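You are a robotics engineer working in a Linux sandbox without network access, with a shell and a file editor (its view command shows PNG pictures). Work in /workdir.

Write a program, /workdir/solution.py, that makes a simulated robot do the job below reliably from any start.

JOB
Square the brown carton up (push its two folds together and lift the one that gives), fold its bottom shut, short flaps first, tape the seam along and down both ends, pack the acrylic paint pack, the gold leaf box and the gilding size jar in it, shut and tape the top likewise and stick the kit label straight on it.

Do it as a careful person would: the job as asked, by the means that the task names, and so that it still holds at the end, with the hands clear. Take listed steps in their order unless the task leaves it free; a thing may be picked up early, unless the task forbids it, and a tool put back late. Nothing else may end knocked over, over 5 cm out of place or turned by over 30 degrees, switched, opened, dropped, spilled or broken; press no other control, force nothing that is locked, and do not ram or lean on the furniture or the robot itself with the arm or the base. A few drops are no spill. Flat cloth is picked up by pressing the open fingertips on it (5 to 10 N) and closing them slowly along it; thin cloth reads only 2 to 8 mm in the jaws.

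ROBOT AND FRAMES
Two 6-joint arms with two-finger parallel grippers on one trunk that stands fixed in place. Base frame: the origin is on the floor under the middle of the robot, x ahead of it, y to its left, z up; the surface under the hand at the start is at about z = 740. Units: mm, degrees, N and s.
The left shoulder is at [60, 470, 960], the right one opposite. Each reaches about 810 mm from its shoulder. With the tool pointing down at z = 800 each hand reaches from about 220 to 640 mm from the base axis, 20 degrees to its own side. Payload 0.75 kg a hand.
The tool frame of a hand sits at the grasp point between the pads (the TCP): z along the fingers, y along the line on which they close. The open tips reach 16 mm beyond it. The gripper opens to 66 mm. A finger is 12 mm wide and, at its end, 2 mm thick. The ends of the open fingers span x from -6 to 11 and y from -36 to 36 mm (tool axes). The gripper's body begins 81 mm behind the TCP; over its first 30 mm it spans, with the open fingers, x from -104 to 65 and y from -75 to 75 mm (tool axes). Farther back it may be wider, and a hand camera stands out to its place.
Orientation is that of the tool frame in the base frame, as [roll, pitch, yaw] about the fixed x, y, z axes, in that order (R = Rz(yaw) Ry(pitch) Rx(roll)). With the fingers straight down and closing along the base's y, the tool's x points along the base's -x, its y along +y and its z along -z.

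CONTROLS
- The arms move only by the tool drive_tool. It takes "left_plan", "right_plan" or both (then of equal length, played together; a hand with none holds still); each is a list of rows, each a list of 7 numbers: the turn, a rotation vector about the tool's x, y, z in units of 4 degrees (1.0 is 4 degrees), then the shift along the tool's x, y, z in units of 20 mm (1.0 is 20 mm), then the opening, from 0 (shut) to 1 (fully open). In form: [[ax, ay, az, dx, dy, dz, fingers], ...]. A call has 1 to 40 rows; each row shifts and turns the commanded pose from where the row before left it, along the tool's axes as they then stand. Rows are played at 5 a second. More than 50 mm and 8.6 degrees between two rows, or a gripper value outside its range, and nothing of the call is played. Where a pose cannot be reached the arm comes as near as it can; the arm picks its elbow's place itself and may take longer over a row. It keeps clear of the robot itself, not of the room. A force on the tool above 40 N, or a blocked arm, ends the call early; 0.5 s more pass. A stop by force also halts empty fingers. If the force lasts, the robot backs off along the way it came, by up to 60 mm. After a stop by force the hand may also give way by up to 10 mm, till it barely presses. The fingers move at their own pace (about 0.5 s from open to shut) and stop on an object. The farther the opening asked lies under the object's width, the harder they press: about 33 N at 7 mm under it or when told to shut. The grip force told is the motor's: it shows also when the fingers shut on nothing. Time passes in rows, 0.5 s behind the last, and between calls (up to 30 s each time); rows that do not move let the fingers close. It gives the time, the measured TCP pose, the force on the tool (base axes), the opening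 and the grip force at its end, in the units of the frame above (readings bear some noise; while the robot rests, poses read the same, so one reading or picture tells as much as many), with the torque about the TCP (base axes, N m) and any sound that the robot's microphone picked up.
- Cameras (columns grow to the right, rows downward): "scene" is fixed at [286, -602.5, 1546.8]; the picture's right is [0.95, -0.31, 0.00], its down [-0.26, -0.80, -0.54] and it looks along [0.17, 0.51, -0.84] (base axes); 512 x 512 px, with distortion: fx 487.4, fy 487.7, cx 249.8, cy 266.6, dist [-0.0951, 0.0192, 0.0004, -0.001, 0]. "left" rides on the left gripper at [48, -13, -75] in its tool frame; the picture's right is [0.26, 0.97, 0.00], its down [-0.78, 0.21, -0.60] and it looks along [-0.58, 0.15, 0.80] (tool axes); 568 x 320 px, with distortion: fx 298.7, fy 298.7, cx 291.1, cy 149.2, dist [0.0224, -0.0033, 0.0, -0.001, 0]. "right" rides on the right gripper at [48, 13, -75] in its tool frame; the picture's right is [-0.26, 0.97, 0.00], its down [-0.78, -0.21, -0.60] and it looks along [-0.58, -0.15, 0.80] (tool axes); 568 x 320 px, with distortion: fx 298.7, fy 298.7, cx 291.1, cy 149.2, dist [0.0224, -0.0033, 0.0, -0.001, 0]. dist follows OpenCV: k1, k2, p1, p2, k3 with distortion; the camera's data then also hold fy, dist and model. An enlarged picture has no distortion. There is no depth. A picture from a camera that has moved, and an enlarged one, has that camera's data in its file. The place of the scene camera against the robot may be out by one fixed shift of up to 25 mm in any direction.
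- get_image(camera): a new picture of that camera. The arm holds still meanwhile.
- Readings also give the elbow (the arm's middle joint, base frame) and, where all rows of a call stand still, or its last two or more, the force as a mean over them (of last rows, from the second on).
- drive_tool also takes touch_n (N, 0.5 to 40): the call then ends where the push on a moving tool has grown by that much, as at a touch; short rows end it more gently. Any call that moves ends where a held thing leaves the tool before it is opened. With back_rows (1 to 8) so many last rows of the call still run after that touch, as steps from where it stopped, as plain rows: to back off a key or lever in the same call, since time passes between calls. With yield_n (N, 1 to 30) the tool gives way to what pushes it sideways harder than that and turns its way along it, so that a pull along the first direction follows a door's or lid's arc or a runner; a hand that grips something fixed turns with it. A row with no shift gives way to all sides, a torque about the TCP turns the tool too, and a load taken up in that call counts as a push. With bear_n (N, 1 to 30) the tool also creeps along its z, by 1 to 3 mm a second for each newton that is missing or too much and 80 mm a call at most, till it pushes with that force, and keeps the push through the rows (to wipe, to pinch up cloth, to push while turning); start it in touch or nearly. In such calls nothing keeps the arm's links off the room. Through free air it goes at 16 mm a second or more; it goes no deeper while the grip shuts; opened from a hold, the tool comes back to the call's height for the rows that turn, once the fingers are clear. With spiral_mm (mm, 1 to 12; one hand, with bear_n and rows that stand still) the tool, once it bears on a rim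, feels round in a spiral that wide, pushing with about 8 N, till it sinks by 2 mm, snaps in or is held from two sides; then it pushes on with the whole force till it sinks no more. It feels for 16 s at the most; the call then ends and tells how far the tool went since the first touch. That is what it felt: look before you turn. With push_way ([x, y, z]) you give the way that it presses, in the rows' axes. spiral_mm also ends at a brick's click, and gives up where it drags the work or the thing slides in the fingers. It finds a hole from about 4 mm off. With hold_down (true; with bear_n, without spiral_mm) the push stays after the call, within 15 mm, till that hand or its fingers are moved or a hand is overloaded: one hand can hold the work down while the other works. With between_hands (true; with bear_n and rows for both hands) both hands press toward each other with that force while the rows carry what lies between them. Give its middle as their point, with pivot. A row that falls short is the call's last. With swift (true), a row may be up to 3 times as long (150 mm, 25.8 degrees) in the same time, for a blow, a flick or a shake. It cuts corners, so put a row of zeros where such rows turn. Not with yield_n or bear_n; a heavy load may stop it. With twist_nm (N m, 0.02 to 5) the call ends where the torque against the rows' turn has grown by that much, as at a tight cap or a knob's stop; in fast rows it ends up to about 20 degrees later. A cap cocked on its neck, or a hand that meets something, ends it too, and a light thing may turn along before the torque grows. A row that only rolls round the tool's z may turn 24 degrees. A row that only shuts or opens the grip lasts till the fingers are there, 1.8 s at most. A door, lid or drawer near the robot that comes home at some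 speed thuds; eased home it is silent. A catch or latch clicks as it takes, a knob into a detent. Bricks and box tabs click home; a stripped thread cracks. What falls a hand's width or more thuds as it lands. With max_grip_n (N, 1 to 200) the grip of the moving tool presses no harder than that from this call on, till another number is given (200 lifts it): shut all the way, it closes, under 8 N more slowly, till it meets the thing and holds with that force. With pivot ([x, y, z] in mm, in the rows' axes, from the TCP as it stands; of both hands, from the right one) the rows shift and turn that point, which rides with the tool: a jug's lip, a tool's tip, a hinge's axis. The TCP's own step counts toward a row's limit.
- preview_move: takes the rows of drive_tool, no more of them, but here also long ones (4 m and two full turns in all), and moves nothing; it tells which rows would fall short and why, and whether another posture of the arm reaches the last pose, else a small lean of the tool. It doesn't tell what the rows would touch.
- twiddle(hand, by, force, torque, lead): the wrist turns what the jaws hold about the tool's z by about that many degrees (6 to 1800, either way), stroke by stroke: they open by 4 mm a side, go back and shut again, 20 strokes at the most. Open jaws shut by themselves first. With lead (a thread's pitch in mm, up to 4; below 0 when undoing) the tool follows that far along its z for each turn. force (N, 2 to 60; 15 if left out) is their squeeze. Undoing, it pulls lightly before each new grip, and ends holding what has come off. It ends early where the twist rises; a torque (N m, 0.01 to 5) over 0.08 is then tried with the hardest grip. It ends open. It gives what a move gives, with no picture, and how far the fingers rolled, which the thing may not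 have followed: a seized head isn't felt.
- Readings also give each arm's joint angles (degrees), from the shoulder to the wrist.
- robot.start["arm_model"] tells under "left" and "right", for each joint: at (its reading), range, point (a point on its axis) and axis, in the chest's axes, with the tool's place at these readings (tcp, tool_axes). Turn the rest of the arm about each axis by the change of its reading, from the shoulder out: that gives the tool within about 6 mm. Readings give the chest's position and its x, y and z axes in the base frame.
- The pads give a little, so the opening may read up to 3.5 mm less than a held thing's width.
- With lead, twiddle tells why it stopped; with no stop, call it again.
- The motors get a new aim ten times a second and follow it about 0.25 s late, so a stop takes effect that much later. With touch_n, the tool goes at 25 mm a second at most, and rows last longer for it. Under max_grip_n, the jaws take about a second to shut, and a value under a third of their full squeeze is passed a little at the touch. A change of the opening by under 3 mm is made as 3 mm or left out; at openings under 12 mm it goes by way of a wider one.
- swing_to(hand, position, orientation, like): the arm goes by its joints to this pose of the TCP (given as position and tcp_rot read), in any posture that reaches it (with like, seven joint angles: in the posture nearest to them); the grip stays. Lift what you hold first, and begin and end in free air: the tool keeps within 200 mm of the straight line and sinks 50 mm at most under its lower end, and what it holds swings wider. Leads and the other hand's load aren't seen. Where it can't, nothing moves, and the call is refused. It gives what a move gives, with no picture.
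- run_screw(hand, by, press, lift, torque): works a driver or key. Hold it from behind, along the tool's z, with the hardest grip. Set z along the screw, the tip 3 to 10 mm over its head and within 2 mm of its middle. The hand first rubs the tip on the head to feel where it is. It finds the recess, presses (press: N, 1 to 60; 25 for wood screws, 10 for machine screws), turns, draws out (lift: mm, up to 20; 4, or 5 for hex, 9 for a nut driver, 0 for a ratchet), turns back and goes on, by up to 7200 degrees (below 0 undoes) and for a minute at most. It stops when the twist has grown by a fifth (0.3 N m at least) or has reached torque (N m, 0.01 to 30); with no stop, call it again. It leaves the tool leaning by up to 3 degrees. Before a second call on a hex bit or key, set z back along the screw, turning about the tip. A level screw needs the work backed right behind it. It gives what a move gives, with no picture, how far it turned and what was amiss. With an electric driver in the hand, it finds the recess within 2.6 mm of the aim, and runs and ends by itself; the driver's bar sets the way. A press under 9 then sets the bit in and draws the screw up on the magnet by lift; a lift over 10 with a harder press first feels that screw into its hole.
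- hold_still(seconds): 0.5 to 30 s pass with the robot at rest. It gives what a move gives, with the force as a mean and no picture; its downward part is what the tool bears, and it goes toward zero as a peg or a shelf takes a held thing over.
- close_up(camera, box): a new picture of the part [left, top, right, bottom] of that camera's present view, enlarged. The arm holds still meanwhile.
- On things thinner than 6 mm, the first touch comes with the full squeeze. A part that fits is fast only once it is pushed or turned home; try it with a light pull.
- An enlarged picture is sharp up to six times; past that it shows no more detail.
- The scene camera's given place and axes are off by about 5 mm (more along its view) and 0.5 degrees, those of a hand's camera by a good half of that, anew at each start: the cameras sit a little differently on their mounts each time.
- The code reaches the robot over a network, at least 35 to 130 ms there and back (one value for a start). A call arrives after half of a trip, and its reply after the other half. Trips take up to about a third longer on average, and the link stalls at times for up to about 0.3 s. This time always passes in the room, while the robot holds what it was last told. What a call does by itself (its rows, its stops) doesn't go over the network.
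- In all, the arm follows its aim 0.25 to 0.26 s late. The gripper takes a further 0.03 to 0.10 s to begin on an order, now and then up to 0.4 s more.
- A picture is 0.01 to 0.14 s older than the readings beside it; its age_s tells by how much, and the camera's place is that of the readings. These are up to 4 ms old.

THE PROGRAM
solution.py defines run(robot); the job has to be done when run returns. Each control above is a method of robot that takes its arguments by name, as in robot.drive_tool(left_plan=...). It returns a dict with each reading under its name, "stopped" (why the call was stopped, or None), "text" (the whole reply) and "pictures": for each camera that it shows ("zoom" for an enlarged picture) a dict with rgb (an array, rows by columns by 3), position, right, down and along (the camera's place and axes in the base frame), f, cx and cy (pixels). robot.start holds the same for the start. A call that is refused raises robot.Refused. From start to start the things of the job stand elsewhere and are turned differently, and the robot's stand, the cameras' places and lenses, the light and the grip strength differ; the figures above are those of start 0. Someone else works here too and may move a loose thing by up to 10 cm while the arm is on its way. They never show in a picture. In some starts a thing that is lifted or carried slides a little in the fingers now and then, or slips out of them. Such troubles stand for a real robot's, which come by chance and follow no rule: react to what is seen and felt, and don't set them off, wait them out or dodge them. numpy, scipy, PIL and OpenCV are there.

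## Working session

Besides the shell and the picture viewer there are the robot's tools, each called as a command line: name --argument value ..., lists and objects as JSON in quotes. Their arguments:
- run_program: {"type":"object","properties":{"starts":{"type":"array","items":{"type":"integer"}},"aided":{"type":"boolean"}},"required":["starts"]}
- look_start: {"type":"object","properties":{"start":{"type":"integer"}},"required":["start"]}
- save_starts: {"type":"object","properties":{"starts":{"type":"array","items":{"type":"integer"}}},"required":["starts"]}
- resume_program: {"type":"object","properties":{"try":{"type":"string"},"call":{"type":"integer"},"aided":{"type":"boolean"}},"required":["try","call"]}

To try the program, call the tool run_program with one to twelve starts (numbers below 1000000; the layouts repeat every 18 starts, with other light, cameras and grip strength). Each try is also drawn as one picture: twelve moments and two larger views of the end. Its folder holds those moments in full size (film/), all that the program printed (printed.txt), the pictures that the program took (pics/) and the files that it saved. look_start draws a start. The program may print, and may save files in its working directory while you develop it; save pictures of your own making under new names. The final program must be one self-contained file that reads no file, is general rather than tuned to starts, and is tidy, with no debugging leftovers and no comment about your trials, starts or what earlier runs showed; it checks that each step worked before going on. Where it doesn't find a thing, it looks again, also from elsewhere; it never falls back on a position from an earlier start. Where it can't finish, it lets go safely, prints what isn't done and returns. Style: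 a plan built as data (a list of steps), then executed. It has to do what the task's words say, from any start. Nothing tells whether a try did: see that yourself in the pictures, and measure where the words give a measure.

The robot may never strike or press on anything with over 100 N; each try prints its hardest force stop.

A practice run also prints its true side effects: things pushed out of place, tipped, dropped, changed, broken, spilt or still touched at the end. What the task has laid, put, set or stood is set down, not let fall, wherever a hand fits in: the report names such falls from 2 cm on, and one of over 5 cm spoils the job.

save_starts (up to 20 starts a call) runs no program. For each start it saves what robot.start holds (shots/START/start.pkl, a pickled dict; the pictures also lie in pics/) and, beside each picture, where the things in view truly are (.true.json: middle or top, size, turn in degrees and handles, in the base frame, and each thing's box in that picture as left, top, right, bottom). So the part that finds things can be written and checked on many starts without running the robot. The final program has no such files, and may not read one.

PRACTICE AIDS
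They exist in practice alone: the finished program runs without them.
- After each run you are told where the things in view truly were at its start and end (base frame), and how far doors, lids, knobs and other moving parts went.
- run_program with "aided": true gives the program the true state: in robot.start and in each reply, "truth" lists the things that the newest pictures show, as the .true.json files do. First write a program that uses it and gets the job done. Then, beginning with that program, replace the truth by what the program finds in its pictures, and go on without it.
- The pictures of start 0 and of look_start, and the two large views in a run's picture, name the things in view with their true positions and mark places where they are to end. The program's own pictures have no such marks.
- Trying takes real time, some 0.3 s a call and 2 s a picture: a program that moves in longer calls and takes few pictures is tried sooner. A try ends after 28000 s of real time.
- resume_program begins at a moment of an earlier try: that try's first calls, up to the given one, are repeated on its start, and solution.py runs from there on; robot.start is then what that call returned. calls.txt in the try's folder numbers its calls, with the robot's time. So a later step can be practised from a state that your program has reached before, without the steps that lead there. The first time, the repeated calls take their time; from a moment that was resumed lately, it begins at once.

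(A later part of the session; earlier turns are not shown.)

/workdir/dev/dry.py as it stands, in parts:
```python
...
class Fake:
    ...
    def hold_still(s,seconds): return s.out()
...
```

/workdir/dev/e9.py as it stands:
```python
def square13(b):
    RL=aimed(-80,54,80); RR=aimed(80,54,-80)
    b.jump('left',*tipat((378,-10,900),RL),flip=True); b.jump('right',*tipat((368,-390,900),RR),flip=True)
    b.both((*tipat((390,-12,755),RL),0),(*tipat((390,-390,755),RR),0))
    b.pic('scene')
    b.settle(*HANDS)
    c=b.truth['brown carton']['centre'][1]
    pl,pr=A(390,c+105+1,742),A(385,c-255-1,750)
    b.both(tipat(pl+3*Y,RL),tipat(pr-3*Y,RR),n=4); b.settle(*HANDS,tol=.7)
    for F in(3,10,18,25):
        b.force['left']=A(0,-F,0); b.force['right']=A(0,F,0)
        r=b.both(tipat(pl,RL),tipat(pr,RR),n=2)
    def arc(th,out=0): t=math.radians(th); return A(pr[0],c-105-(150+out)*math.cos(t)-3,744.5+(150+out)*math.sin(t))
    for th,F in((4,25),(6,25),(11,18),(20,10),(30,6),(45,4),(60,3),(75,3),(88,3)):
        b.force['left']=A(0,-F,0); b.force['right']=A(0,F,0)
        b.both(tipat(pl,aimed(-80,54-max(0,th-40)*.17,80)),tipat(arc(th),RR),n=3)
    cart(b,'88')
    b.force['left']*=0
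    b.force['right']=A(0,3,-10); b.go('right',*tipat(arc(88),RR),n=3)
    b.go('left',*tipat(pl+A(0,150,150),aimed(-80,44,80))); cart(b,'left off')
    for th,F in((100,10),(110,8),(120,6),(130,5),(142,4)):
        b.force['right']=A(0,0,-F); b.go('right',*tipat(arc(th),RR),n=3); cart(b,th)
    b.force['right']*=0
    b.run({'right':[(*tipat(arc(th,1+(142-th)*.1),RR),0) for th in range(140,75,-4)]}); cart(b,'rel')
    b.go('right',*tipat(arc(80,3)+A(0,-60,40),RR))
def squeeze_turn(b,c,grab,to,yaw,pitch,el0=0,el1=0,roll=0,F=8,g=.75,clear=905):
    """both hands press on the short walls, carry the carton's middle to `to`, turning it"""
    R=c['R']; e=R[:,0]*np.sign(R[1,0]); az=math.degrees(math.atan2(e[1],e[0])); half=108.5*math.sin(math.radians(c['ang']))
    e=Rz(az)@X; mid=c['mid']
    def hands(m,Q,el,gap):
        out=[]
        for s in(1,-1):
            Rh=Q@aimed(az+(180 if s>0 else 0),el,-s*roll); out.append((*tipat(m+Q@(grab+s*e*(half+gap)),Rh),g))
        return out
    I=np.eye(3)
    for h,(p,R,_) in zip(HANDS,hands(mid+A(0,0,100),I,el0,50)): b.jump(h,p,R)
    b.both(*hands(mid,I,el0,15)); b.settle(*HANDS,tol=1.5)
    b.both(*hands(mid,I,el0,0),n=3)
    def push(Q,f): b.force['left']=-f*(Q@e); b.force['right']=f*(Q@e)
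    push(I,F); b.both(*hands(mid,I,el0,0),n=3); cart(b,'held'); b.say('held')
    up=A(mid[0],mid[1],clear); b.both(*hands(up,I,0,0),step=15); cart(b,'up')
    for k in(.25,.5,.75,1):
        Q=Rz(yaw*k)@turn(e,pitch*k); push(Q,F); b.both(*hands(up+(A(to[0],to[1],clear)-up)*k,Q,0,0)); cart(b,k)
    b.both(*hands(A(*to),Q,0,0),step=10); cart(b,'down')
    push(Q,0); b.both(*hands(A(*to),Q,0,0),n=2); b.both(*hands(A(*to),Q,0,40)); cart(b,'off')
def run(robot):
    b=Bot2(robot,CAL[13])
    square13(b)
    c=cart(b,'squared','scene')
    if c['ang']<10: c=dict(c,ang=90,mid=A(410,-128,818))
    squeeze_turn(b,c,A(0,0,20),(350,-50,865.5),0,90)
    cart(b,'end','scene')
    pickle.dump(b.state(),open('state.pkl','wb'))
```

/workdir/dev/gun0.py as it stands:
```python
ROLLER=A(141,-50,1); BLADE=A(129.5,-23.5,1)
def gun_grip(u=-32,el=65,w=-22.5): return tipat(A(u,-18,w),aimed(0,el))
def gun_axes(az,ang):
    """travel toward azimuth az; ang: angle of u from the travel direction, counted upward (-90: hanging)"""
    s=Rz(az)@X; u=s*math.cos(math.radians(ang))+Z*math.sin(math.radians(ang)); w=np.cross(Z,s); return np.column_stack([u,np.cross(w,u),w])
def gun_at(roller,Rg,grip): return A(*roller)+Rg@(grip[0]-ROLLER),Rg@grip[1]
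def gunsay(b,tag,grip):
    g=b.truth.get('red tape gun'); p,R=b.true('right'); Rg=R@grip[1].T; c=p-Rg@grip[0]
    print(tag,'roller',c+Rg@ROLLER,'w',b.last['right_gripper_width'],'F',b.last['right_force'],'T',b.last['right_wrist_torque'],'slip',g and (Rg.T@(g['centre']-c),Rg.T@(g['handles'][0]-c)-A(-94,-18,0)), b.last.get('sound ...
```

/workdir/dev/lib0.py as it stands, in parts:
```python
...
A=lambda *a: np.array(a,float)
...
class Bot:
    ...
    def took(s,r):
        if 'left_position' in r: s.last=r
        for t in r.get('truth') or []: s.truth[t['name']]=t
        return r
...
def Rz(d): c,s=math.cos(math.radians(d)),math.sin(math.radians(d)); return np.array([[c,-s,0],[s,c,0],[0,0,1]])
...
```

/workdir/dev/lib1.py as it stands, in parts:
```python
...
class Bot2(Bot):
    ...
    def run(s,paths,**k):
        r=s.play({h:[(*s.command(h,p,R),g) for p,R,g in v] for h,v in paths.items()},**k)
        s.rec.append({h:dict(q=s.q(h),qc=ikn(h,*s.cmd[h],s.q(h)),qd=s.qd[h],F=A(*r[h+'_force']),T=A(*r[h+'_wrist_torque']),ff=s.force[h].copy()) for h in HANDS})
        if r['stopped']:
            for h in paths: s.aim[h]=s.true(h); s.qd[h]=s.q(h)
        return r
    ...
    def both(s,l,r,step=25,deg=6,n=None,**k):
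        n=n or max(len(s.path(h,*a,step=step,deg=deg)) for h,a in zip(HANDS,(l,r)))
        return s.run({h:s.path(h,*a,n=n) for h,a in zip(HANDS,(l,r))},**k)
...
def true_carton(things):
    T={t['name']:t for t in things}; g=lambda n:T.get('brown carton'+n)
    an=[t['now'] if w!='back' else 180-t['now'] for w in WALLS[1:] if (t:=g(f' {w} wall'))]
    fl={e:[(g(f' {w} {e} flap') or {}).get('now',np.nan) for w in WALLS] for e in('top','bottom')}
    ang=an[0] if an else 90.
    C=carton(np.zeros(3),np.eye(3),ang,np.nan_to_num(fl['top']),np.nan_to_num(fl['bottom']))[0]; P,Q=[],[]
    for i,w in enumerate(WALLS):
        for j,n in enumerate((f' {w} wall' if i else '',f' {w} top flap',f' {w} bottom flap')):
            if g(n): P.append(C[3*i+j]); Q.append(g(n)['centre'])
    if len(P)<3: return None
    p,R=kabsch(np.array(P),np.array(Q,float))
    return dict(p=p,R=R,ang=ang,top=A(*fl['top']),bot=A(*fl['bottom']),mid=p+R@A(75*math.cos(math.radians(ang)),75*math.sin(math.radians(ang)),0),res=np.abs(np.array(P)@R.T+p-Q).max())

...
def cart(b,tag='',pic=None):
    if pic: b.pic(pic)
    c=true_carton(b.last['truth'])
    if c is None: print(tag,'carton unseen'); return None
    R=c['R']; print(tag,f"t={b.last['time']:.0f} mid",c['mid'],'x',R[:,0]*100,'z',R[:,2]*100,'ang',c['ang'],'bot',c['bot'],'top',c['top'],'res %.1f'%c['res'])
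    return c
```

View /workdir/v/film.png

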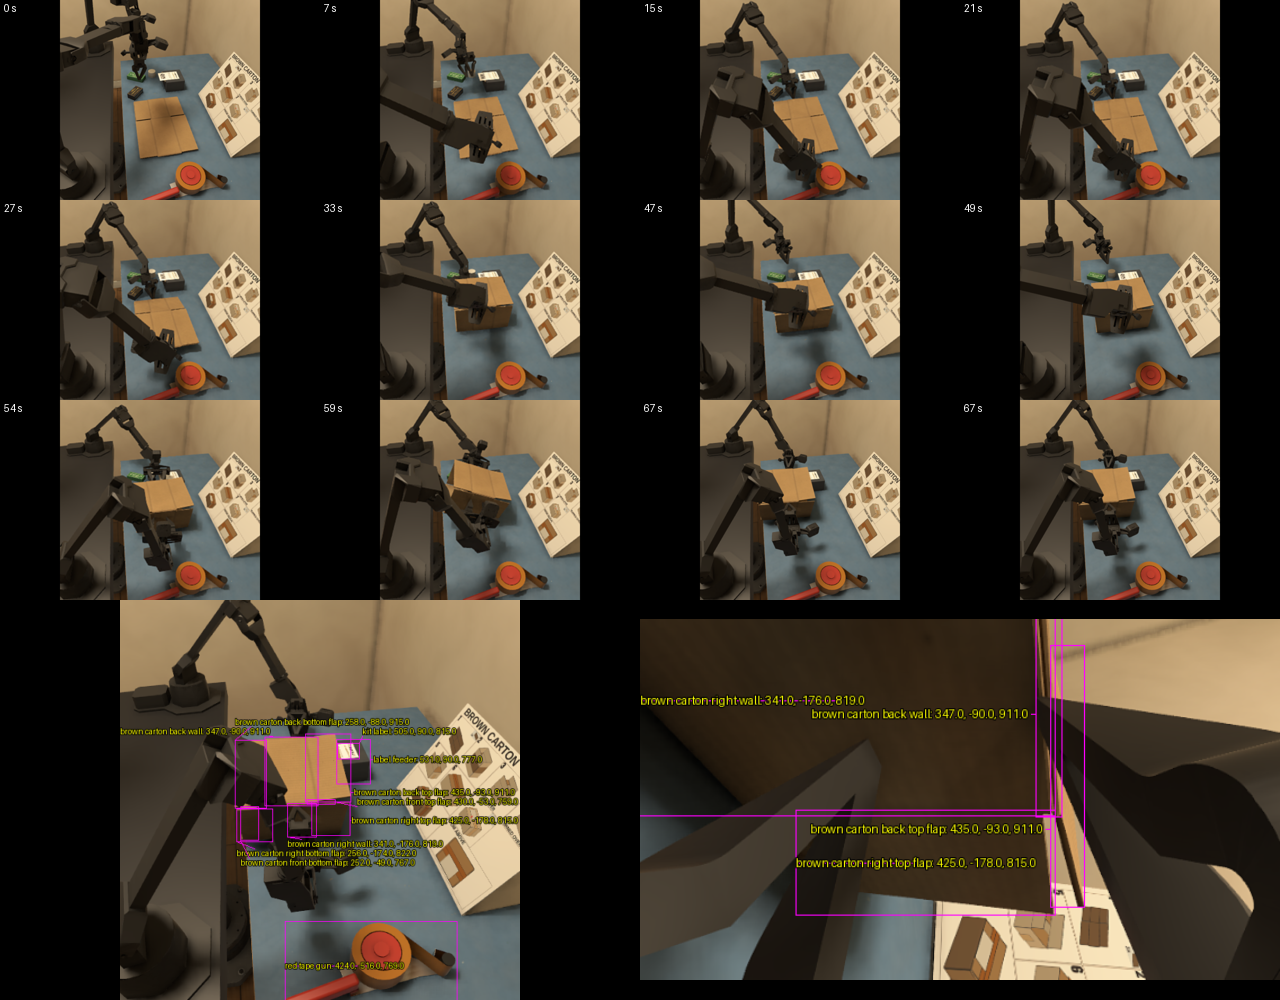

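```bash
cd /workdir; python - <<'E'
s=open('dev/lib1.py').read()
s=s.replace("np.nan_to_num(fl['top']),np.nan_to_num(fl['bottom']))[0]","np.nan_to_num(fl['bottom']),np.nan_to_num(fl['top']))[0]")
s=s.replace("f' {w} top flap',f' {w} bottom flap')","f' {w} bottom flap',f' {w} top flap')")
open('dev/lib1.py','w').write(s)
s=open('dev/e9.py').read()
s=s.replace("((100,10),(110,8),(120,6),(130,5),(142,4))","((100,10),(110,8),(120,6),(132,4))").replace("1+(142-th)*.1","1+(132-th)*.1").replace("range(140,75,-4)","range(130,75,-4)")
open('dev/e9.py','w').write(s)
E
dev/mk.sh lib0.py vis0.py lib1.py gun0.py e9.py; python dev/dry.py 13 2>&1| grep -E '!!|rror|calls|squared'
```

```text
squared t=0 mid [ 409.8 -200.   746.2] x [  -0.1 -100.    -0.1] z [-100.     0.1    0. ] ang 2.0 bot [ 0. -0.  0.  0.] top [ 0. nan nan  0.] res 1.1
calls 53
```

run_program --starts '[13]' --aided true

```text
start 13: the program ran to its end; ended at 68 s after 53 calls; force stops 2, the hardest at 40 N; side effects: none; picture: runs/025_start13/film.png
truly, at the start (base frame, mm): brown carton middle [410.0, -125.0, 742.0], turned -90.0 degrees; acrylic paint pack middle [320.0, 199.0, 754.0], turned 149.0 degrees; brown carton inside top [365.0, -125.0, 818.0], turned -90.0 degrees; gold leaf box middle [301.0, 39.0, 756.0], turned 50.0 degrees; gilding size jar middle [423.0, 211.0, 760.0], turned 166.0 degrees; kit label middle [505.0, 90.0, 815.0], turned -90.0 degrees; brown carton left bottom flap middle [325.0, -95.0, 748.0], turned to 0.0 degrees (shut 90.0, open 0.0); brown carton front bottom flap middle [321.0, -125.0, 742.0], turned to 0.0 degrees (shut 90.0, open 0.0); brown carton left wall middle [410.0, -95.0, 748.0], turned to 2.0 degrees (shut 90.0, open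 0.0); brown carton back bottom flap middle [321.0, -275.0, 751.0], turned to 0.0 degrees (shut 90.0, open 0.0); brown carton back wall middle [410.0, -275.0, 751.0], turned to 178.0 degrees (shut 90.0, open 0.0); brown carton right bottom flap middle [325.0, -305.0, 744.0], turned to -0.0 degrees (shut 90.0, open 0.0); brown carton left top flap middle [495.0, -95.0, 748.0], turned to 0.0 degrees (shut 90.0, open 0.0); label feeder middle [531.0, 90.0, 777.0], turned -90.0 degrees; brown carton front top flap middle [499.0, -125.0, 742.0], turned to 0.0 degrees (shut 90.0, open 0.0); brown carton right wall middle [410.0, -305.0, 744.0], turned to 2.0 degrees (shut 90.0, open 0.0)
truly, at the end (base frame, mm): brown carton middle [275.0, -17.0, 866.0], turned -81.0 degrees; acrylic paint pack middle [320.0, 199.0, 754.0], turned 149.0 degrees; brown carton inside top [351.0, -5.0, 911.0], turned -81.0 degrees; gilding size jar middle [423.0, 211.0, 760.0], turned 166.0 degrees; kit label middle [505.0, 90.0, 815.0], turned -90.0 degrees; brown carton right wall middle [361.0, -151.0, 866.0], turned to 58.1 degrees (shut 90.0, open 0.0); brown carton left wall middle [331.0, 60.0, 866.0], turned to 58.1 degrees (shut 90.0, open 0.0); brown carton left top flap middle [331.0, 60.0, 782.0], turned to 0.3 degrees (shut 90.0, open 0.0); brown carton right bottom flap middle [361.0, -151.0, 951.0], turned to -0.0 degrees (shut 90.0, open 0.0); brown carton right top flap middle [361.0, -151.0, 782.0], turned to -0.0 degrees (shut 90.0, open 0.0); brown carton left bottom flap middle [331.0, 59.0, 951.0], turned to 1.3 degrees (shut 90.0, open 0.0); brown carton back wall middle [417.0, -75.0, 866.0], turned to 121.9 degrees (shut 90.0, open 0.0); brown carton back bottom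 flap middle [417.0, -75.0, 955.0], turned to 0.0 degrees (shut 90.0, open 0.0); brown carton back top flap middle [417.0, -75.0, 778.0], turned to -0.6 degrees (shut 90.0, open 0.0); label feeder middle [531.0, 90.0, 777.0], turned -90.0 degrees; brown carton front bottom flap middle [276.0, -16.0, 955.0], turned to 0.7 degrees (shut 90.0, open 0.0)
truly, parts that move: brown carton left bottom flap turns from 90 (shut) to 0 (open) degrees: 0 at the start, 0 to 1.4 on the way, 1.3 at the end; brown carton front bottom flap turns from 90 (shut) to 0 (open) degrees: 0 at the start, 0 to 0.7 on the way, 0.7 at the end; brown carton left wall turns from 90 (shut) to 0 (open) degrees: 2 at the start, 2 to 135 on the way, 58.1 at the end; brown carton back bottom flap turns from 90 (shut) to 0 (open) degrees: 0 at the start, 0 to 0 on the way, 0 at the end; brown carton back wall turns from 90 (shut) to 0 (open) degrees: 178 at the start, 45 to 178 on the way, 121.9 at the end; brown carton right bottom flap turns from 90 (shut) to 0 (open) degrees: -0 at the start, -0 to -0 on the way, -0 at the end; brown carton left top flap turns from 90 (shut) to 0 (open) degrees: 0 at the start, 0 to 6.2 on the way, 0.3 at the end; brown carton front top flap turns from 90 (shut) to 0 (open) degrees: 0 at the start, 0 to 6 on the way, 1.1 at the end
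 0.1] z [-100.     2.1    0. ] ang 112.6 bot [0.  nan 0.  0.2] top [ 0.2 -0.   0.   0. ] res 1.1
120 t=41 mid [410.7 -91.1 807. ] x [  -2. -100.    0.] z [-100.    2.    0.] ang 122.2 bot [0.  nan 0.  1.1] top [ 0.2 -0.   0.   0. ] res 1.1
132 t=42 mid [409.3 -85.1 800.8] x [ -3.2 -99.9  -2.3] z [-99.9   3.3  -1.2] ang 135.0 bot [0.7 nan 0.  1.4] top [ 0.2 -0.  -2.9  6.2] res 1.3
rel t=45 mid [ 407.3 -151.9  816.5] x [ -3.7 -99.9  -0. ] z [-99.9   3.7  -0.1] ang 76.4 bot [0.7 nan 0.  1.3] top [ 0.2 -0.  -1.1  1.2] res 1.1
squared t=47 mid [ 407.2 -151.8  816.5] x [ -3.7 -99.9  -0.1] z [-99.9   3.7   0. ] ang 76.4 bot [0.7 nan 0.  1.3] top [ nan -0.  -1.1  1.2] res 0.8
STOP stopped in row 3 (left hand): the force on the tool passed its limit at 40 N (the readings are from after the stop); the commanded pose is now the measured one
held t=58 mid [ 408.5 -146.   817. ] x [ -3.4 -99.9   0.6] z [-99.9   3.4   0.2] ang 76.3 bot [ 0.7 -0.   0.   1.3] top [ 0.2 -0.  -1.1  1.2] res 1.1
held l t=58 tip [417.2 -37.2 844.5] err [6.  9.2 7.8] F [-15.2  27.7  24.6] w 49.3
held r t=58 tip [ 403.8 -260.3  837.1] err [ 0.5 -3.1  0.5] F [ -3.4 -10.7  -5.5] w 49.7
STOP stopped in row 1 (left hand): the force on the tool passed its limit at 40 N (the readings are from after the stop); the commanded pose is now the measured one
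up t=58 mid [ 408.9 -146.5  817.9] x [ -3.3 -99.9   0.5] z [-99.9   3.3   0.3] ang 76.2 bot [ 0.7 -0.   0.   1.3] top [ 0.2 -0.  -1.1  1.2] res 0.8
0.25 t=60 mid [ 390.6 -126.2  890.2] x [  3.4 -97.3  22.9] z [-96.7   2.6  25.5] ang 72.3 bot [ 0.7 -0.   0.   1.3] top [ 0.3 -0.  -1.1  1.2] res 0.9
0.5 t=62 mid [ 376.6 -102.8  892.6] x [  9.9 -98.   17.3] z [-80.1   2.4  59.9] ang 70.5 bot [ 0.7 -0.   0.   1.3] top [ 3.2 -0.  -1.1  1.2] res 1.3
0.75 t=63 mid [366.1 -78.1 895.8] x [ 11.8 -98.6  11.9] z [-57.5   3.   81.8] ang 70.4 bot [ 0.7 -0.   0.   1.3] top [ 6.  -0.  -1.1  0.5] res 1.0
1 t=64 mid [350.5 -50.  894. ] x [ 14.6 -98.5   9.1] z [-22.2   5.7  97.3] ang 60.7 bot [ 0.7 -0.   0.   1.3] top [ 1.5 -0.  -1.1  0.3] res 1.1
down t=66 mid [345.  -43.1 866.3] x [ 19.3 -98.1   0. ] z [ -0.2   0.  100. ] ang 49.5 bot [ 0.7 -0.   0.   1.3] top [ 1.1 -0.  -0.6  0.3] res 0.8
off t=68 mid [346.1 -45.6 866.3] x [ 15.  -98.9  -0. ] z [  0.  -0. 100.] ang 58.1 bot [ nan -0.   0.   1.3] top [ 1.1 -0.  -0.6  0.3] res 0.8
end t=68 mid [346.1 -45.6 866.3] x [ 15.  -98.9  -0. ] z [  0.  -0. 100.] ang 58.1 bot [ nan -0.   0.   1.3] top [ 1.1 -0.  -0.6  0.3] res 0.8
```

```bash
cd /workdir; python - <<'E'
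s=open('dev/e9.py').read()
s=s.replace("    b.force['right']*=0\n    b.run(","    b.took(robot_.hold_still(seconds=8)); cart(b,'held')\n    b.force['right']*=0\n    b.run(").replace("robot_","b.r")
s=s.replace("half=108.5*math.sin(math.radians(c['ang']))","half=105+3.5/math.sin(math.radians(c['ang'])); grab=grab*(R@Rz(c['ang'])@X)")
s=s.replace("squeeze_turn(b,c,A(0,0,20),","squeeze_turn(b,c,40,")
s=s.replace("if c['ang']<10: c=dict(c,ang=90,mid=A(410,-128,818))","if c['ang']<10: c=dict(c,ang=90,mid=A(410,-128,818))")
s=s.replace("b.both(*hands(up+(A(to[0],to[1],clear)-up)*k,Q,0,0))","b.both(*hands(up+(A(to[0],to[1],clear)-up)*min(1,2*k),Q,0,0))").replace("clear=905","clear=915").replace("(350,-50,865.5)","(345,-70,865.5)")
open('dev/e9.py','w').write(s)
E
dev/mk.sh lib0.py vis0.py lib1.py gun0.py e9.py; python dev/dry.py 13 2>&1| grep -E '!!|rror|calls'
```

```text
calls 54
```

run_program --starts '[13]' --aided true

```text
start 13: the program ran to its end; ended at 77 s after 52 calls; force stops 0; side effects: none; picture: runs/026_start13/film.png
truly, at the start (base frame, mm): brown carton middle [410.0, -125.0, 742.0], turned -90.0 degrees; acrylic paint pack middle [320.0, 199.0, 754.0], turned 149.0 degrees; brown carton inside top [365.0, -125.0, 818.0], turned -90.0 degrees; gold leaf box middle [301.0, 39.0, 756.0], turned 50.0 degrees; gilding size jar middle [423.0, 211.0, 760.0], turned 166.0 degrees; kit label middle [505.0, 90.0, 815.0], turned -90.0 degrees; brown carton left bottom flap middle [325.0, -95.0, 748.0], turned to 0.0 degrees (shut 90.0, open 0.0); brown carton front bottom flap middle [321.0, -125.0, 742.0], turned to 0.0 degrees (shut 90.0, open 0.0); brown carton left wall middle [410.0, -95.0, 748.0], turned to 2.0 degrees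 (shut 90.0, open 0.0); brown carton back bottom flap middle [321.0, -275.0, 751.0], turned to 0.0 degrees (shut 90.0, open 0.0); brown carton back wall middle [410.0, -275.0, 751.0], turned to 178.0 degrees (shut 90.0, open 0.0); brown carton right bottom flap middle [325.0, -305.0, 744.0], turned to -0.0 degrees (shut 90.0, open 0.0); brown carton left top flap middle [495.0, -95.0, 748.0], turned to 0.0 degrees (shut 90.0, open 0.0); label feeder middle [531.0, 90.0, 777.0], turned -90.0 degrees; brown carton front top flap middle [499.0, -125.0, 742.0], turned to 0.0 degrees (shut 90.0, open 0.0); brown carton right wall middle [410.0, -305.0, 744.0], turned to 2.0 degrees (shut 90.0, open 0.0)
truly, at the end (base frame, mm): brown carton middle [280.0, -67.0, 900.0], turned -97.0 degrees; acrylic paint pack middle [320.0, 199.0, 754.0], turned 149.0 degrees; gilding size jar middle [423.0, 211.0, 760.0], turned 166.0 degrees; kit label middle [505.0, 90.0, 815.0], turned -90.0 degrees; brown carton left wall middle [367.0, 35.0, 881.0], turned to 93.7 degrees (shut 90.0, open 0.0); brown carton right wall middle [341.0, -177.0, 881.0], turned to 93.7 degrees (shut 90.0, open 0.0); brown carton left top flap middle [347.0, 37.0, 799.0], turned to 1.6 degrees (shut 90.0, open 0.0); brown carton right top flap middle [321.0, -174.0, 799.0], turned to -0.0 degrees (shut 90.0, open 0.0); brown carton right bottom flap middle [362.0, -180.0, 964.0], turned to -0.0 degrees (shut 90.0, open 0.0); brown carton left bottom flap middle [388.0, 32.0, 964.0], turned to 1.4 degrees (shut 90.0, open 0.0); label feeder middle [531.0, 90.0, 777.0], turned -90.0 degrees; brown carton back wall middle [429.0, -75.0, 863.0], turned to 86.3 degrees (shut 90.0, open 0.0); brown carton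 back top flap middle [406.0, -72.0, 777.0], turned to 1.3 degrees (shut 90.0, open 0.0); brown carton back bottom flap middle [450.0, -78.0, 949.0], turned to 0.0 degrees (shut 90.0, open 0.0); brown carton front top flap middle [259.0, -64.0, 814.0], turned to 1.2 degrees (shut 90.0, open 0.0); brown carton front bottom flap middle [302.0, -70.0, 986.0], turned to 0.7 degrees (shut 90.0, open 0.0)
truly, parts that move: brown carton left bottom flap turns from 90 (shut) to 0 (open) degrees: 0 at the start, 0 to 1.4 on the way, 1.4 at the end; brown carton front bottom flap turns from 90 (shut) to 0 (open) degrees: 0 at the start, 0 to 0.7 on the way, 0.7 at the end; brown carton left wall turns from 90 (shut) to 0 (open) degrees: 2 at the start, 2 to 135 on the way, 93.7 at the end; brown carton back bottom flap turns from 90 (shut) to 0 (open) degrees: 0 at the start, 0 to 0 on the way, 0 at the end; brown carton back wall turns from 90 (shut) to 0 (open) degrees: 178 at the start, 45 to 178 on the way, 86.3 at the end; brown carton right bottom flap turns from 90 (shut) to 0 (open) degrees: -0 at the start, -0 to -0 on the way, -0 at the end; brown carton left top flap turns from 90 (shut) to 0 (open) degrees: 0 at the start, 0 to 6.5 on the way, 1.6 at the end; brown carton front top flap turns from 90 (shut) to 0 (open) degrees: 0 at the start, 0 to 1.2 on the way, 1.2 at the end
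 [ 408.6 -115.8  817. ] x [ -3.2 -99.9  -0.2] z [-100.     3.2    0. ] ang 101.7 bot [0.1 nan 0.  0. ] top [ 0.1 -0.   0.   0. ] res 1.1
110 t=40 mid [ 408.8 -102.6  813. ] x [ -3.2 -99.9   0.3] z [-100.     3.2   -0. ] ang 112.2 bot [0.1 nan 0.  0.2] top [ 0.1 -0.   0.   0. ] res 1.1
120 t=41 mid [409.  -91.5 807.3] x [  -2.9 -100.    -0. ] z [-100.     2.9    0. ] ang 122.0 bot [0.1 nan 0.  1. ] top [ 0.1 -0.   0.   0. ] res 1.2
132 t=42 mid [408.2 -84.9 800.4] x [ -3.8 -99.9  -2.2] z [-99.9   3.8  -0.8] ang 135.0 bot [0.6 nan 0.  1.3] top [ 0.1 -0.  -2.8  6.1] res 0.8
held t=51 mid [410.1 -83.9 800.9] x [ -4.3 -99.9  -2.4] z [-99.9   4.3  -1. ] ang 135.0 bot [0.6 nan 0.  1.3] top [ 0.1 -0.  -3.1  6.5] res 0.8
rel t=54 mid [ 406.5 -130.1  818.6] x [ -5.2 -99.9  -0.1] z [-99.9   5.2  -0.2] ang 91.6 bot [0.7 nan 0.  1.4] top [ 0.1 -0.  -1.2  1.3] res 0.7
squared t=55 mid [ 406.4 -130.1  818.6] x [ -5.2 -99.9  -0.1] z [-99.9   5.2  -0.1] ang 91.6 bot [0.7 nan 0.  1.4] top [ nan -0.  -1.2  1.3] res 0.7
held t=65 mid [ 409.1 -131.   818.8] x [ -5.7 -99.8   0.1] z [-99.8   5.7  -0.1] ang 89.8 bot [ nan -0.   0.   1.4] top [ 0.1 -0.  -1.2  1.3] res 1.2
held l t=65 tip [415.3 -17.6 859. ] err [3.1 3.  0.4] F [-8.1 19.1  6.6] w 49.3
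held r t=65 tip [ 402.7 -240.6  858.1] err [ 1.7 -3.2 -0.5] F [ -5.2 -13.3   2.9] w 49.7
up t=67 mid [ 409.7 -130.   912.8] x [ -5.4 -99.8   2.8] z [-99.9   5.4  -0.4] ang 87.5 bot [ 0.7 -0.   0.   1.4] top [ 0.2 -0.  -1.2  1.3] res 1.1
0.25 t=68 mid [ 379.1 -101.   913.7] x [ -4.2 -99.9   2. ] z [-92.4   4.6  38. ] ang 87.5 bot [ 0.7 -0.   0.   1.4] top [ 0.2 -0.  -1.2  1.3] res 1.2
0.5 t=70 mid [349.3 -71.5 914.3] x [ -3.4 -99.9   0.7] z [-70.7   2.9  70.6] ang 88.2 bot [ 0.7 -0.   0.   1.4] top [ 0.2 -0.  -1.2  1.3] res 1.0
0.75 t=71 mid [350.2 -69.4 914.4] x [ -5.7 -99.8  -0.8] z [-38.4   1.5  92.3] ang 90.0 bot [ 0.7 -0.   0.   1.4] top [ 0.2 -0.  -1.2  1.2] res 1.0
1 t=73 mid [351.5 -69.8 913.8] x [ -6.4 -99.8  -0.9] z [ -0.4  -0.9 100. ] ang 90.5 bot [ 0.7 -0.   0.   1.4] top [ 0.2 -0.  -1.2  1.2] res 1.2
down t=74 mid [353.5 -71.1 881.7] x [-12.  -99.3  -0. ] z [24.3 -3.  97. ] ang 93.8 bot [ nan -0.   0.   1.4] top [ 1.2 -0.   0.1  1.4] res 0.8
off t=76 mid [354.3 -70.9 881.4] x [-12.2 -99.2  -0.1] z [24.1 -3.1 97. ] ang 93.7 bot [ nan -0.   0.   1.4] top [ 1.2 -0.   1.3  1.6] res 0.9
end t=76 mid [354.3 -70.9 881.4] x [-12.2 -99.2  -0.1] z [24.1 -3.1 97. ] ang 93.7 bot [ nan -0.   0.   1.4] top [ 1.2 -0.   1.3  1.6] res 0.9
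```

```bash
cd /workdir; ls; ls dev; wc -l dev/*.py; cat dev/lib0.py
```

```text
dev
pics
runs
shots
solution.py
start0
v
007_start13.pkl
007_start8.pkl
dry.py
e1.py
e2.py
e3.py
e4.py
e5.py
e6.py
e7.py
e8.py
e9.py
grid.py
gun0.py
kin.py
lay.py
lib0.py
lib1.py
mk.sh
sheet.py
t.py
t2.py
vis0.py
   36 dev/dry.py
   18 dev/e1.py
   36 dev/e2.py
   24 dev/e3.py
   34 dev/e4.py
   16 dev/e5.py
   29 dev/e6.py
   23 dev/e7.py
    7 dev/e8.py
   54 dev/e9.py
   12 dev/grid.py
    9 dev/gun0.py
   13 dev/kin.py
   22 dev/lay.py
  119 dev/lib0.py
  118 dev/lib1.py
   14 dev/sheet.py
   28 dev/t.py
   15 dev/t2.py
   80 dev/vis0.py
  707 total
import numpy as np, json, pickle, math
import cv2
from scipy.spatial.transform import Rotation as Rot
np.set_printoptions(precision=1,suppress=True,linewidth=200)
A=lambda *a: np.array(a,float)
def unit(v): v=np.asarray(v,float); return v/np.linalg.norm(v)
def rpy(r): return Rot.from_euler('xyz',r,degrees=True).as_matrix()
def to_rpy(R): return Rot.from_matrix(R).as_euler('xyz',degrees=True)
def turn(axis,deg): return Rot.from_rotvec(unit(axis)*np.radians(deg)).as_matrix()
def rv(R): return np.degrees(Rot.from_matrix(R).as_rotvec())
X,Y,Z=np.eye(3)
DOWN=np.diag([-1.,1,-1])
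def frame(z,y):
    z=unit(z); y=unit(np.asarray(y,float)-z*np.dot(y,z)); return np.column_stack([np.cross(y,z),y,z])
def down(yaw): return turn(Z,yaw)@DOWN
class Bot:
    def __init__(s,robot):
        s.r=robot; s.last=robot.start; s.log=[]
        s.cmd={h:s.pose(h) for h in('left','right')}
        s.g={h:min(1,s.last[h+'_gripper_width']/66) for h in('left','right')}
        s.truth={}
    def pose(s,h): return A(*s.last[h+'_position']),rpy(s.last[h+'_tcp_rot'])
    def took(s,r):
        if 'left_position' in r: s.last=r
        for t in r.get('truth') or []: s.truth[t['name']]=t
        return r
    def swing(s,h,p,R,**k):
        r=s.took(s.r.swing_to(hand=h,position=[float(x) for x in p],orientation=[float(x) for x in to_rpy(R)],**k))
        s.cmd[h]=(A(*p),R); return r
    def rows(s,h,poses):
        p,R=s.cmd[h]; out=[]
        for q,Q,g in poses:
            out.append([float(x) for x in [*(rv(R.T@Q)/4),*(R.T@(q-p)/20),g]]); p,R=q,Q
        return out
    def line(s,h,p=None,R=None,g=None,step=30,deg=7,n=None,start=None):
        p0,R0=start or s.cmd[h]; p=p0 if p is None else A(*p); R=R0 if R is None else R; g=s.g[h] if g is None else g
        w=rv(R0.T@R)
        n=n or max(1,math.ceil(np.linalg.norm(p-p0)/step),math.ceil(np.linalg.norm(w)/deg))
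        return [(p0+(p-p0)*i/n,R0@Rot.from_rotvec(np.radians(w)*i/n).as_matrix(),g) for i in range(1,n+1)]
    def play(s,paths,**k):
        n=max(len(v) for v in paths.values())
        paths={h:v+[v[-1]]*(n-len(v)) for h,v in paths.items()}
        for i in range(0,n,40):
            r=s.took(s.r.drive_tool(**{h+'_plan':s.rows(h,v[i:i+40]) for h,v in paths.items()},**k))
            for h,v in paths.items():
                e=v[i:i+40][-1]; s.cmd[h]=e[:2]; s.g[h]=e[2]
            if r['stopped']:
                print('STOP',r['stopped'])
                for h in paths: s.cmd[h]=s.pose(h)
                break
        return r
    def move(s,h,p=None,R=None,g=None,step=30,deg=7,n=None,**k):
        return s.play({h:s.line(h,p,R,g,step,deg,n)},**k)
    def show(s,h,tag=''):
        p,R=s.pose(h); q,Q=s.cmd[h]
        print(tag,h,'t',s.last['time'],'p',p,'err',p-q,'rerr',rv(R@Q.T),'F',s.last[h+'_force'],'T',s.last[h+'_wrist_torque'],'w',s.last[h+'_gripper_width'],'q',s.last[h+'_joint angles'])
    def pic(s,c): return s.took(s.r.get_image(camera=c))['pictures'][c]
    def zoom(s,c,box): return s.took(s.r.close_up(camera=c,box=[float(x) for x in box]))['pictures']['zoom']
CAM_P={'left':A(48,-13,-75),'right':A(48,13,-75)}
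CAM_R={'left':np.column_stack([unit([.26,.97,0]),unit([-.78,.21,-.6]),unit([-.58,.15,.8])]),'right':np.column_stack([unit([-.26,.97,0]),unit([-.78,-.21,-.6]),unit([-.58,-.15,.8])])}
def project(pic,P):
    P=np.asarray(P,float); d=(P-pic['position'])@np.column_stack([pic['right'],pic['down'],pic['along']])
    x,y=d[...,0]/d[...,2],d[...,1]/d[...,2]
    k=pic.get('dist')
    if k is not None:
        r2=x*x+y*y; s=1+k[0]*r2+k[1]*r2*r2+k[4]*r2**3
        x,y=x*s+2*k[2]*x*y+k[3]*(r2+2*x*x),y*s+k[2]*(r2+2*y*y)+2*k[3]*x*y
    return np.stack([pic['f']*x+pic['cx'],pic.get('fy',pic['f'])*y+pic['cy']],-1)
SH={'left':A(60,470,960),'right':A(60,-470,960)}
SG={'left':-1,'right':1}
def Ry(d): c,s=math.cos(math.radians(d)),math.sin(math.radians(d)); return np.array([[c,0,s],[0,1,0],[-s,0,c]])
def Rz(d): c,s=math.cos(math.radians(d)),math.sin(math.radians(d)); return np.array([[c,-s,0],[s,c,0],[0,0,1]])
def Rx(d): c,s=math.cos(math.radians(d)),math.sin(math.radians(d)); return np.array([[1,0,0],[0,c,-s],[0,s,c]])
LO=A(-175,-104,2,-175,-105,-175); HI=A(175,70,178,175,126,175)
def fk(h,q,full=False):
    if len(q)==7: q=np.delete(q,2)
    s=SG[h]; R=Rz(s*q[0])@Ry(q[1]); e=SH[h]+R@A(59.55,0,300); R=R@Ry(q[2]); w=e+R@A(0,0,300)
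    R=R@Rz(s*q[3])@Ry(q[4])@Rz(s*q[5]); p=w+R@A(0,0,199.8)
    return (p,R,e,w) if full else (p,R)
def ik(h,p,R,flip=False):
    s=SG[h]; d=A(*p)-R[:,2]*199.8-SH[h]; az=math.degrees(math.atan2(d[1],d[0])); r=math.hypot(d[0],d[1]); D=np.linalg.norm(d)
    a=math.hypot(59.55,300); off=math.degrees(math.atan2(59.55,300))
    c=(D*D-a*a-9e4)/(600*a)
    if abs(c)>1: return None
    el=math.degrees(math.acos(c)); b=math.degrees(math.acos((a*a+D*D-9e4)/(2*a*D)))
    q2=math.degrees(math.atan2(r,d[2]))-b-off; q3=el+off
    M=(Rz(az)@Ry(q2+q3)).T@R
    q5=math.degrees(math.acos(np.clip(M[2,2],-1,1))); q4=math.degrees(math.atan2(M[1,2],M[0,2])); q6=math.degrees(math.atan2(M[2,1],-M[2,0]))
    if flip: q5=-q5; q4=(q4+360)%360-180; q6=(q6+360)%360-180
    return A(s*az,q2,q3,s*q4,q5,s*q6)
def okq(q,m=0): return q is not None and np.all(q>LO+m) and np.all(q<HI-m)
def cam_pose(h,C,T,up,lift=0):
    """tool pose with the camera at C, T seen `lift` degrees above the picture's middle"""
    a=unit(A(*T)-A(*C)); r=unit(np.cross(a,up)); d=np.cross(a,r)
    Rc=np.column_stack([r,d,a])@Rx(-lift)
    U,_,Vt=np.linalg.svd(CAM_R[h]); R=Rc@(U@Vt).T
    return A(*C)-R@CAM_P[h],R
def ray(pic,uv):
    uv=np.asarray(uv,float); x=(uv[...,0]-pic['cx'])/pic['f']; y=(uv[...,1]-pic['cy'])/pic.get('fy',pic['f'])
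    k=pic.get('dist')
    if k is not None:
        x0,y0=x,y
        for _ in range(8):
            r2=x*x+y*y; s=1+k[0]*r2+k[1]*r2*r2+k[4]*r2**3
            x,y=(x0-2*k[2]*x*y-k[3]*(r2+2*x*x))/s,(y0-k[2]*(r2+2*y*y)-2*k[3]*x*y)/s
    return np.multiply.outer(x,pic['right'])+np.multiply.outer(y,pic['down'])+pic['along']
def onz(pic,uv,z):
    d=ray(pic,uv); return pic['position']+d*((z-pic['position'][2])/d[...,2])[...,None]
def load(f):
    f=f[:-4] if f.endswith('.png') else f
    p={k:(np.array(v,float) if isinstance(v,list) else v) for k,v in json.load(open(f+'.json')).items()}
    p['rgb']=cv2.imread(f+'.png')[...,::-1].copy(); return p
def hand_points(g=1):
    o=33*g; P=[]
    for s in(-1,1):
        P+=[(x,s*(o+1),16) for x in(-6,6)]+[(x,s*(o+26),z) for x in(-26,26) for z in(-50,-68)]+[(x,s*75,z) for x in(-30,30) for z in(-70,-97)]
        P+=[(-104,s*21,-105),(-92,s*21,-86),(-60,s*21,-125),(30,s*25,-130),(-30,s*25,-130),(30,s*30,-200),(-30,s*30,-200)]
    P+=[(62,y,z) for y in(-26,26) for z in(-64,-88)]
    return np.array(P,float)
```

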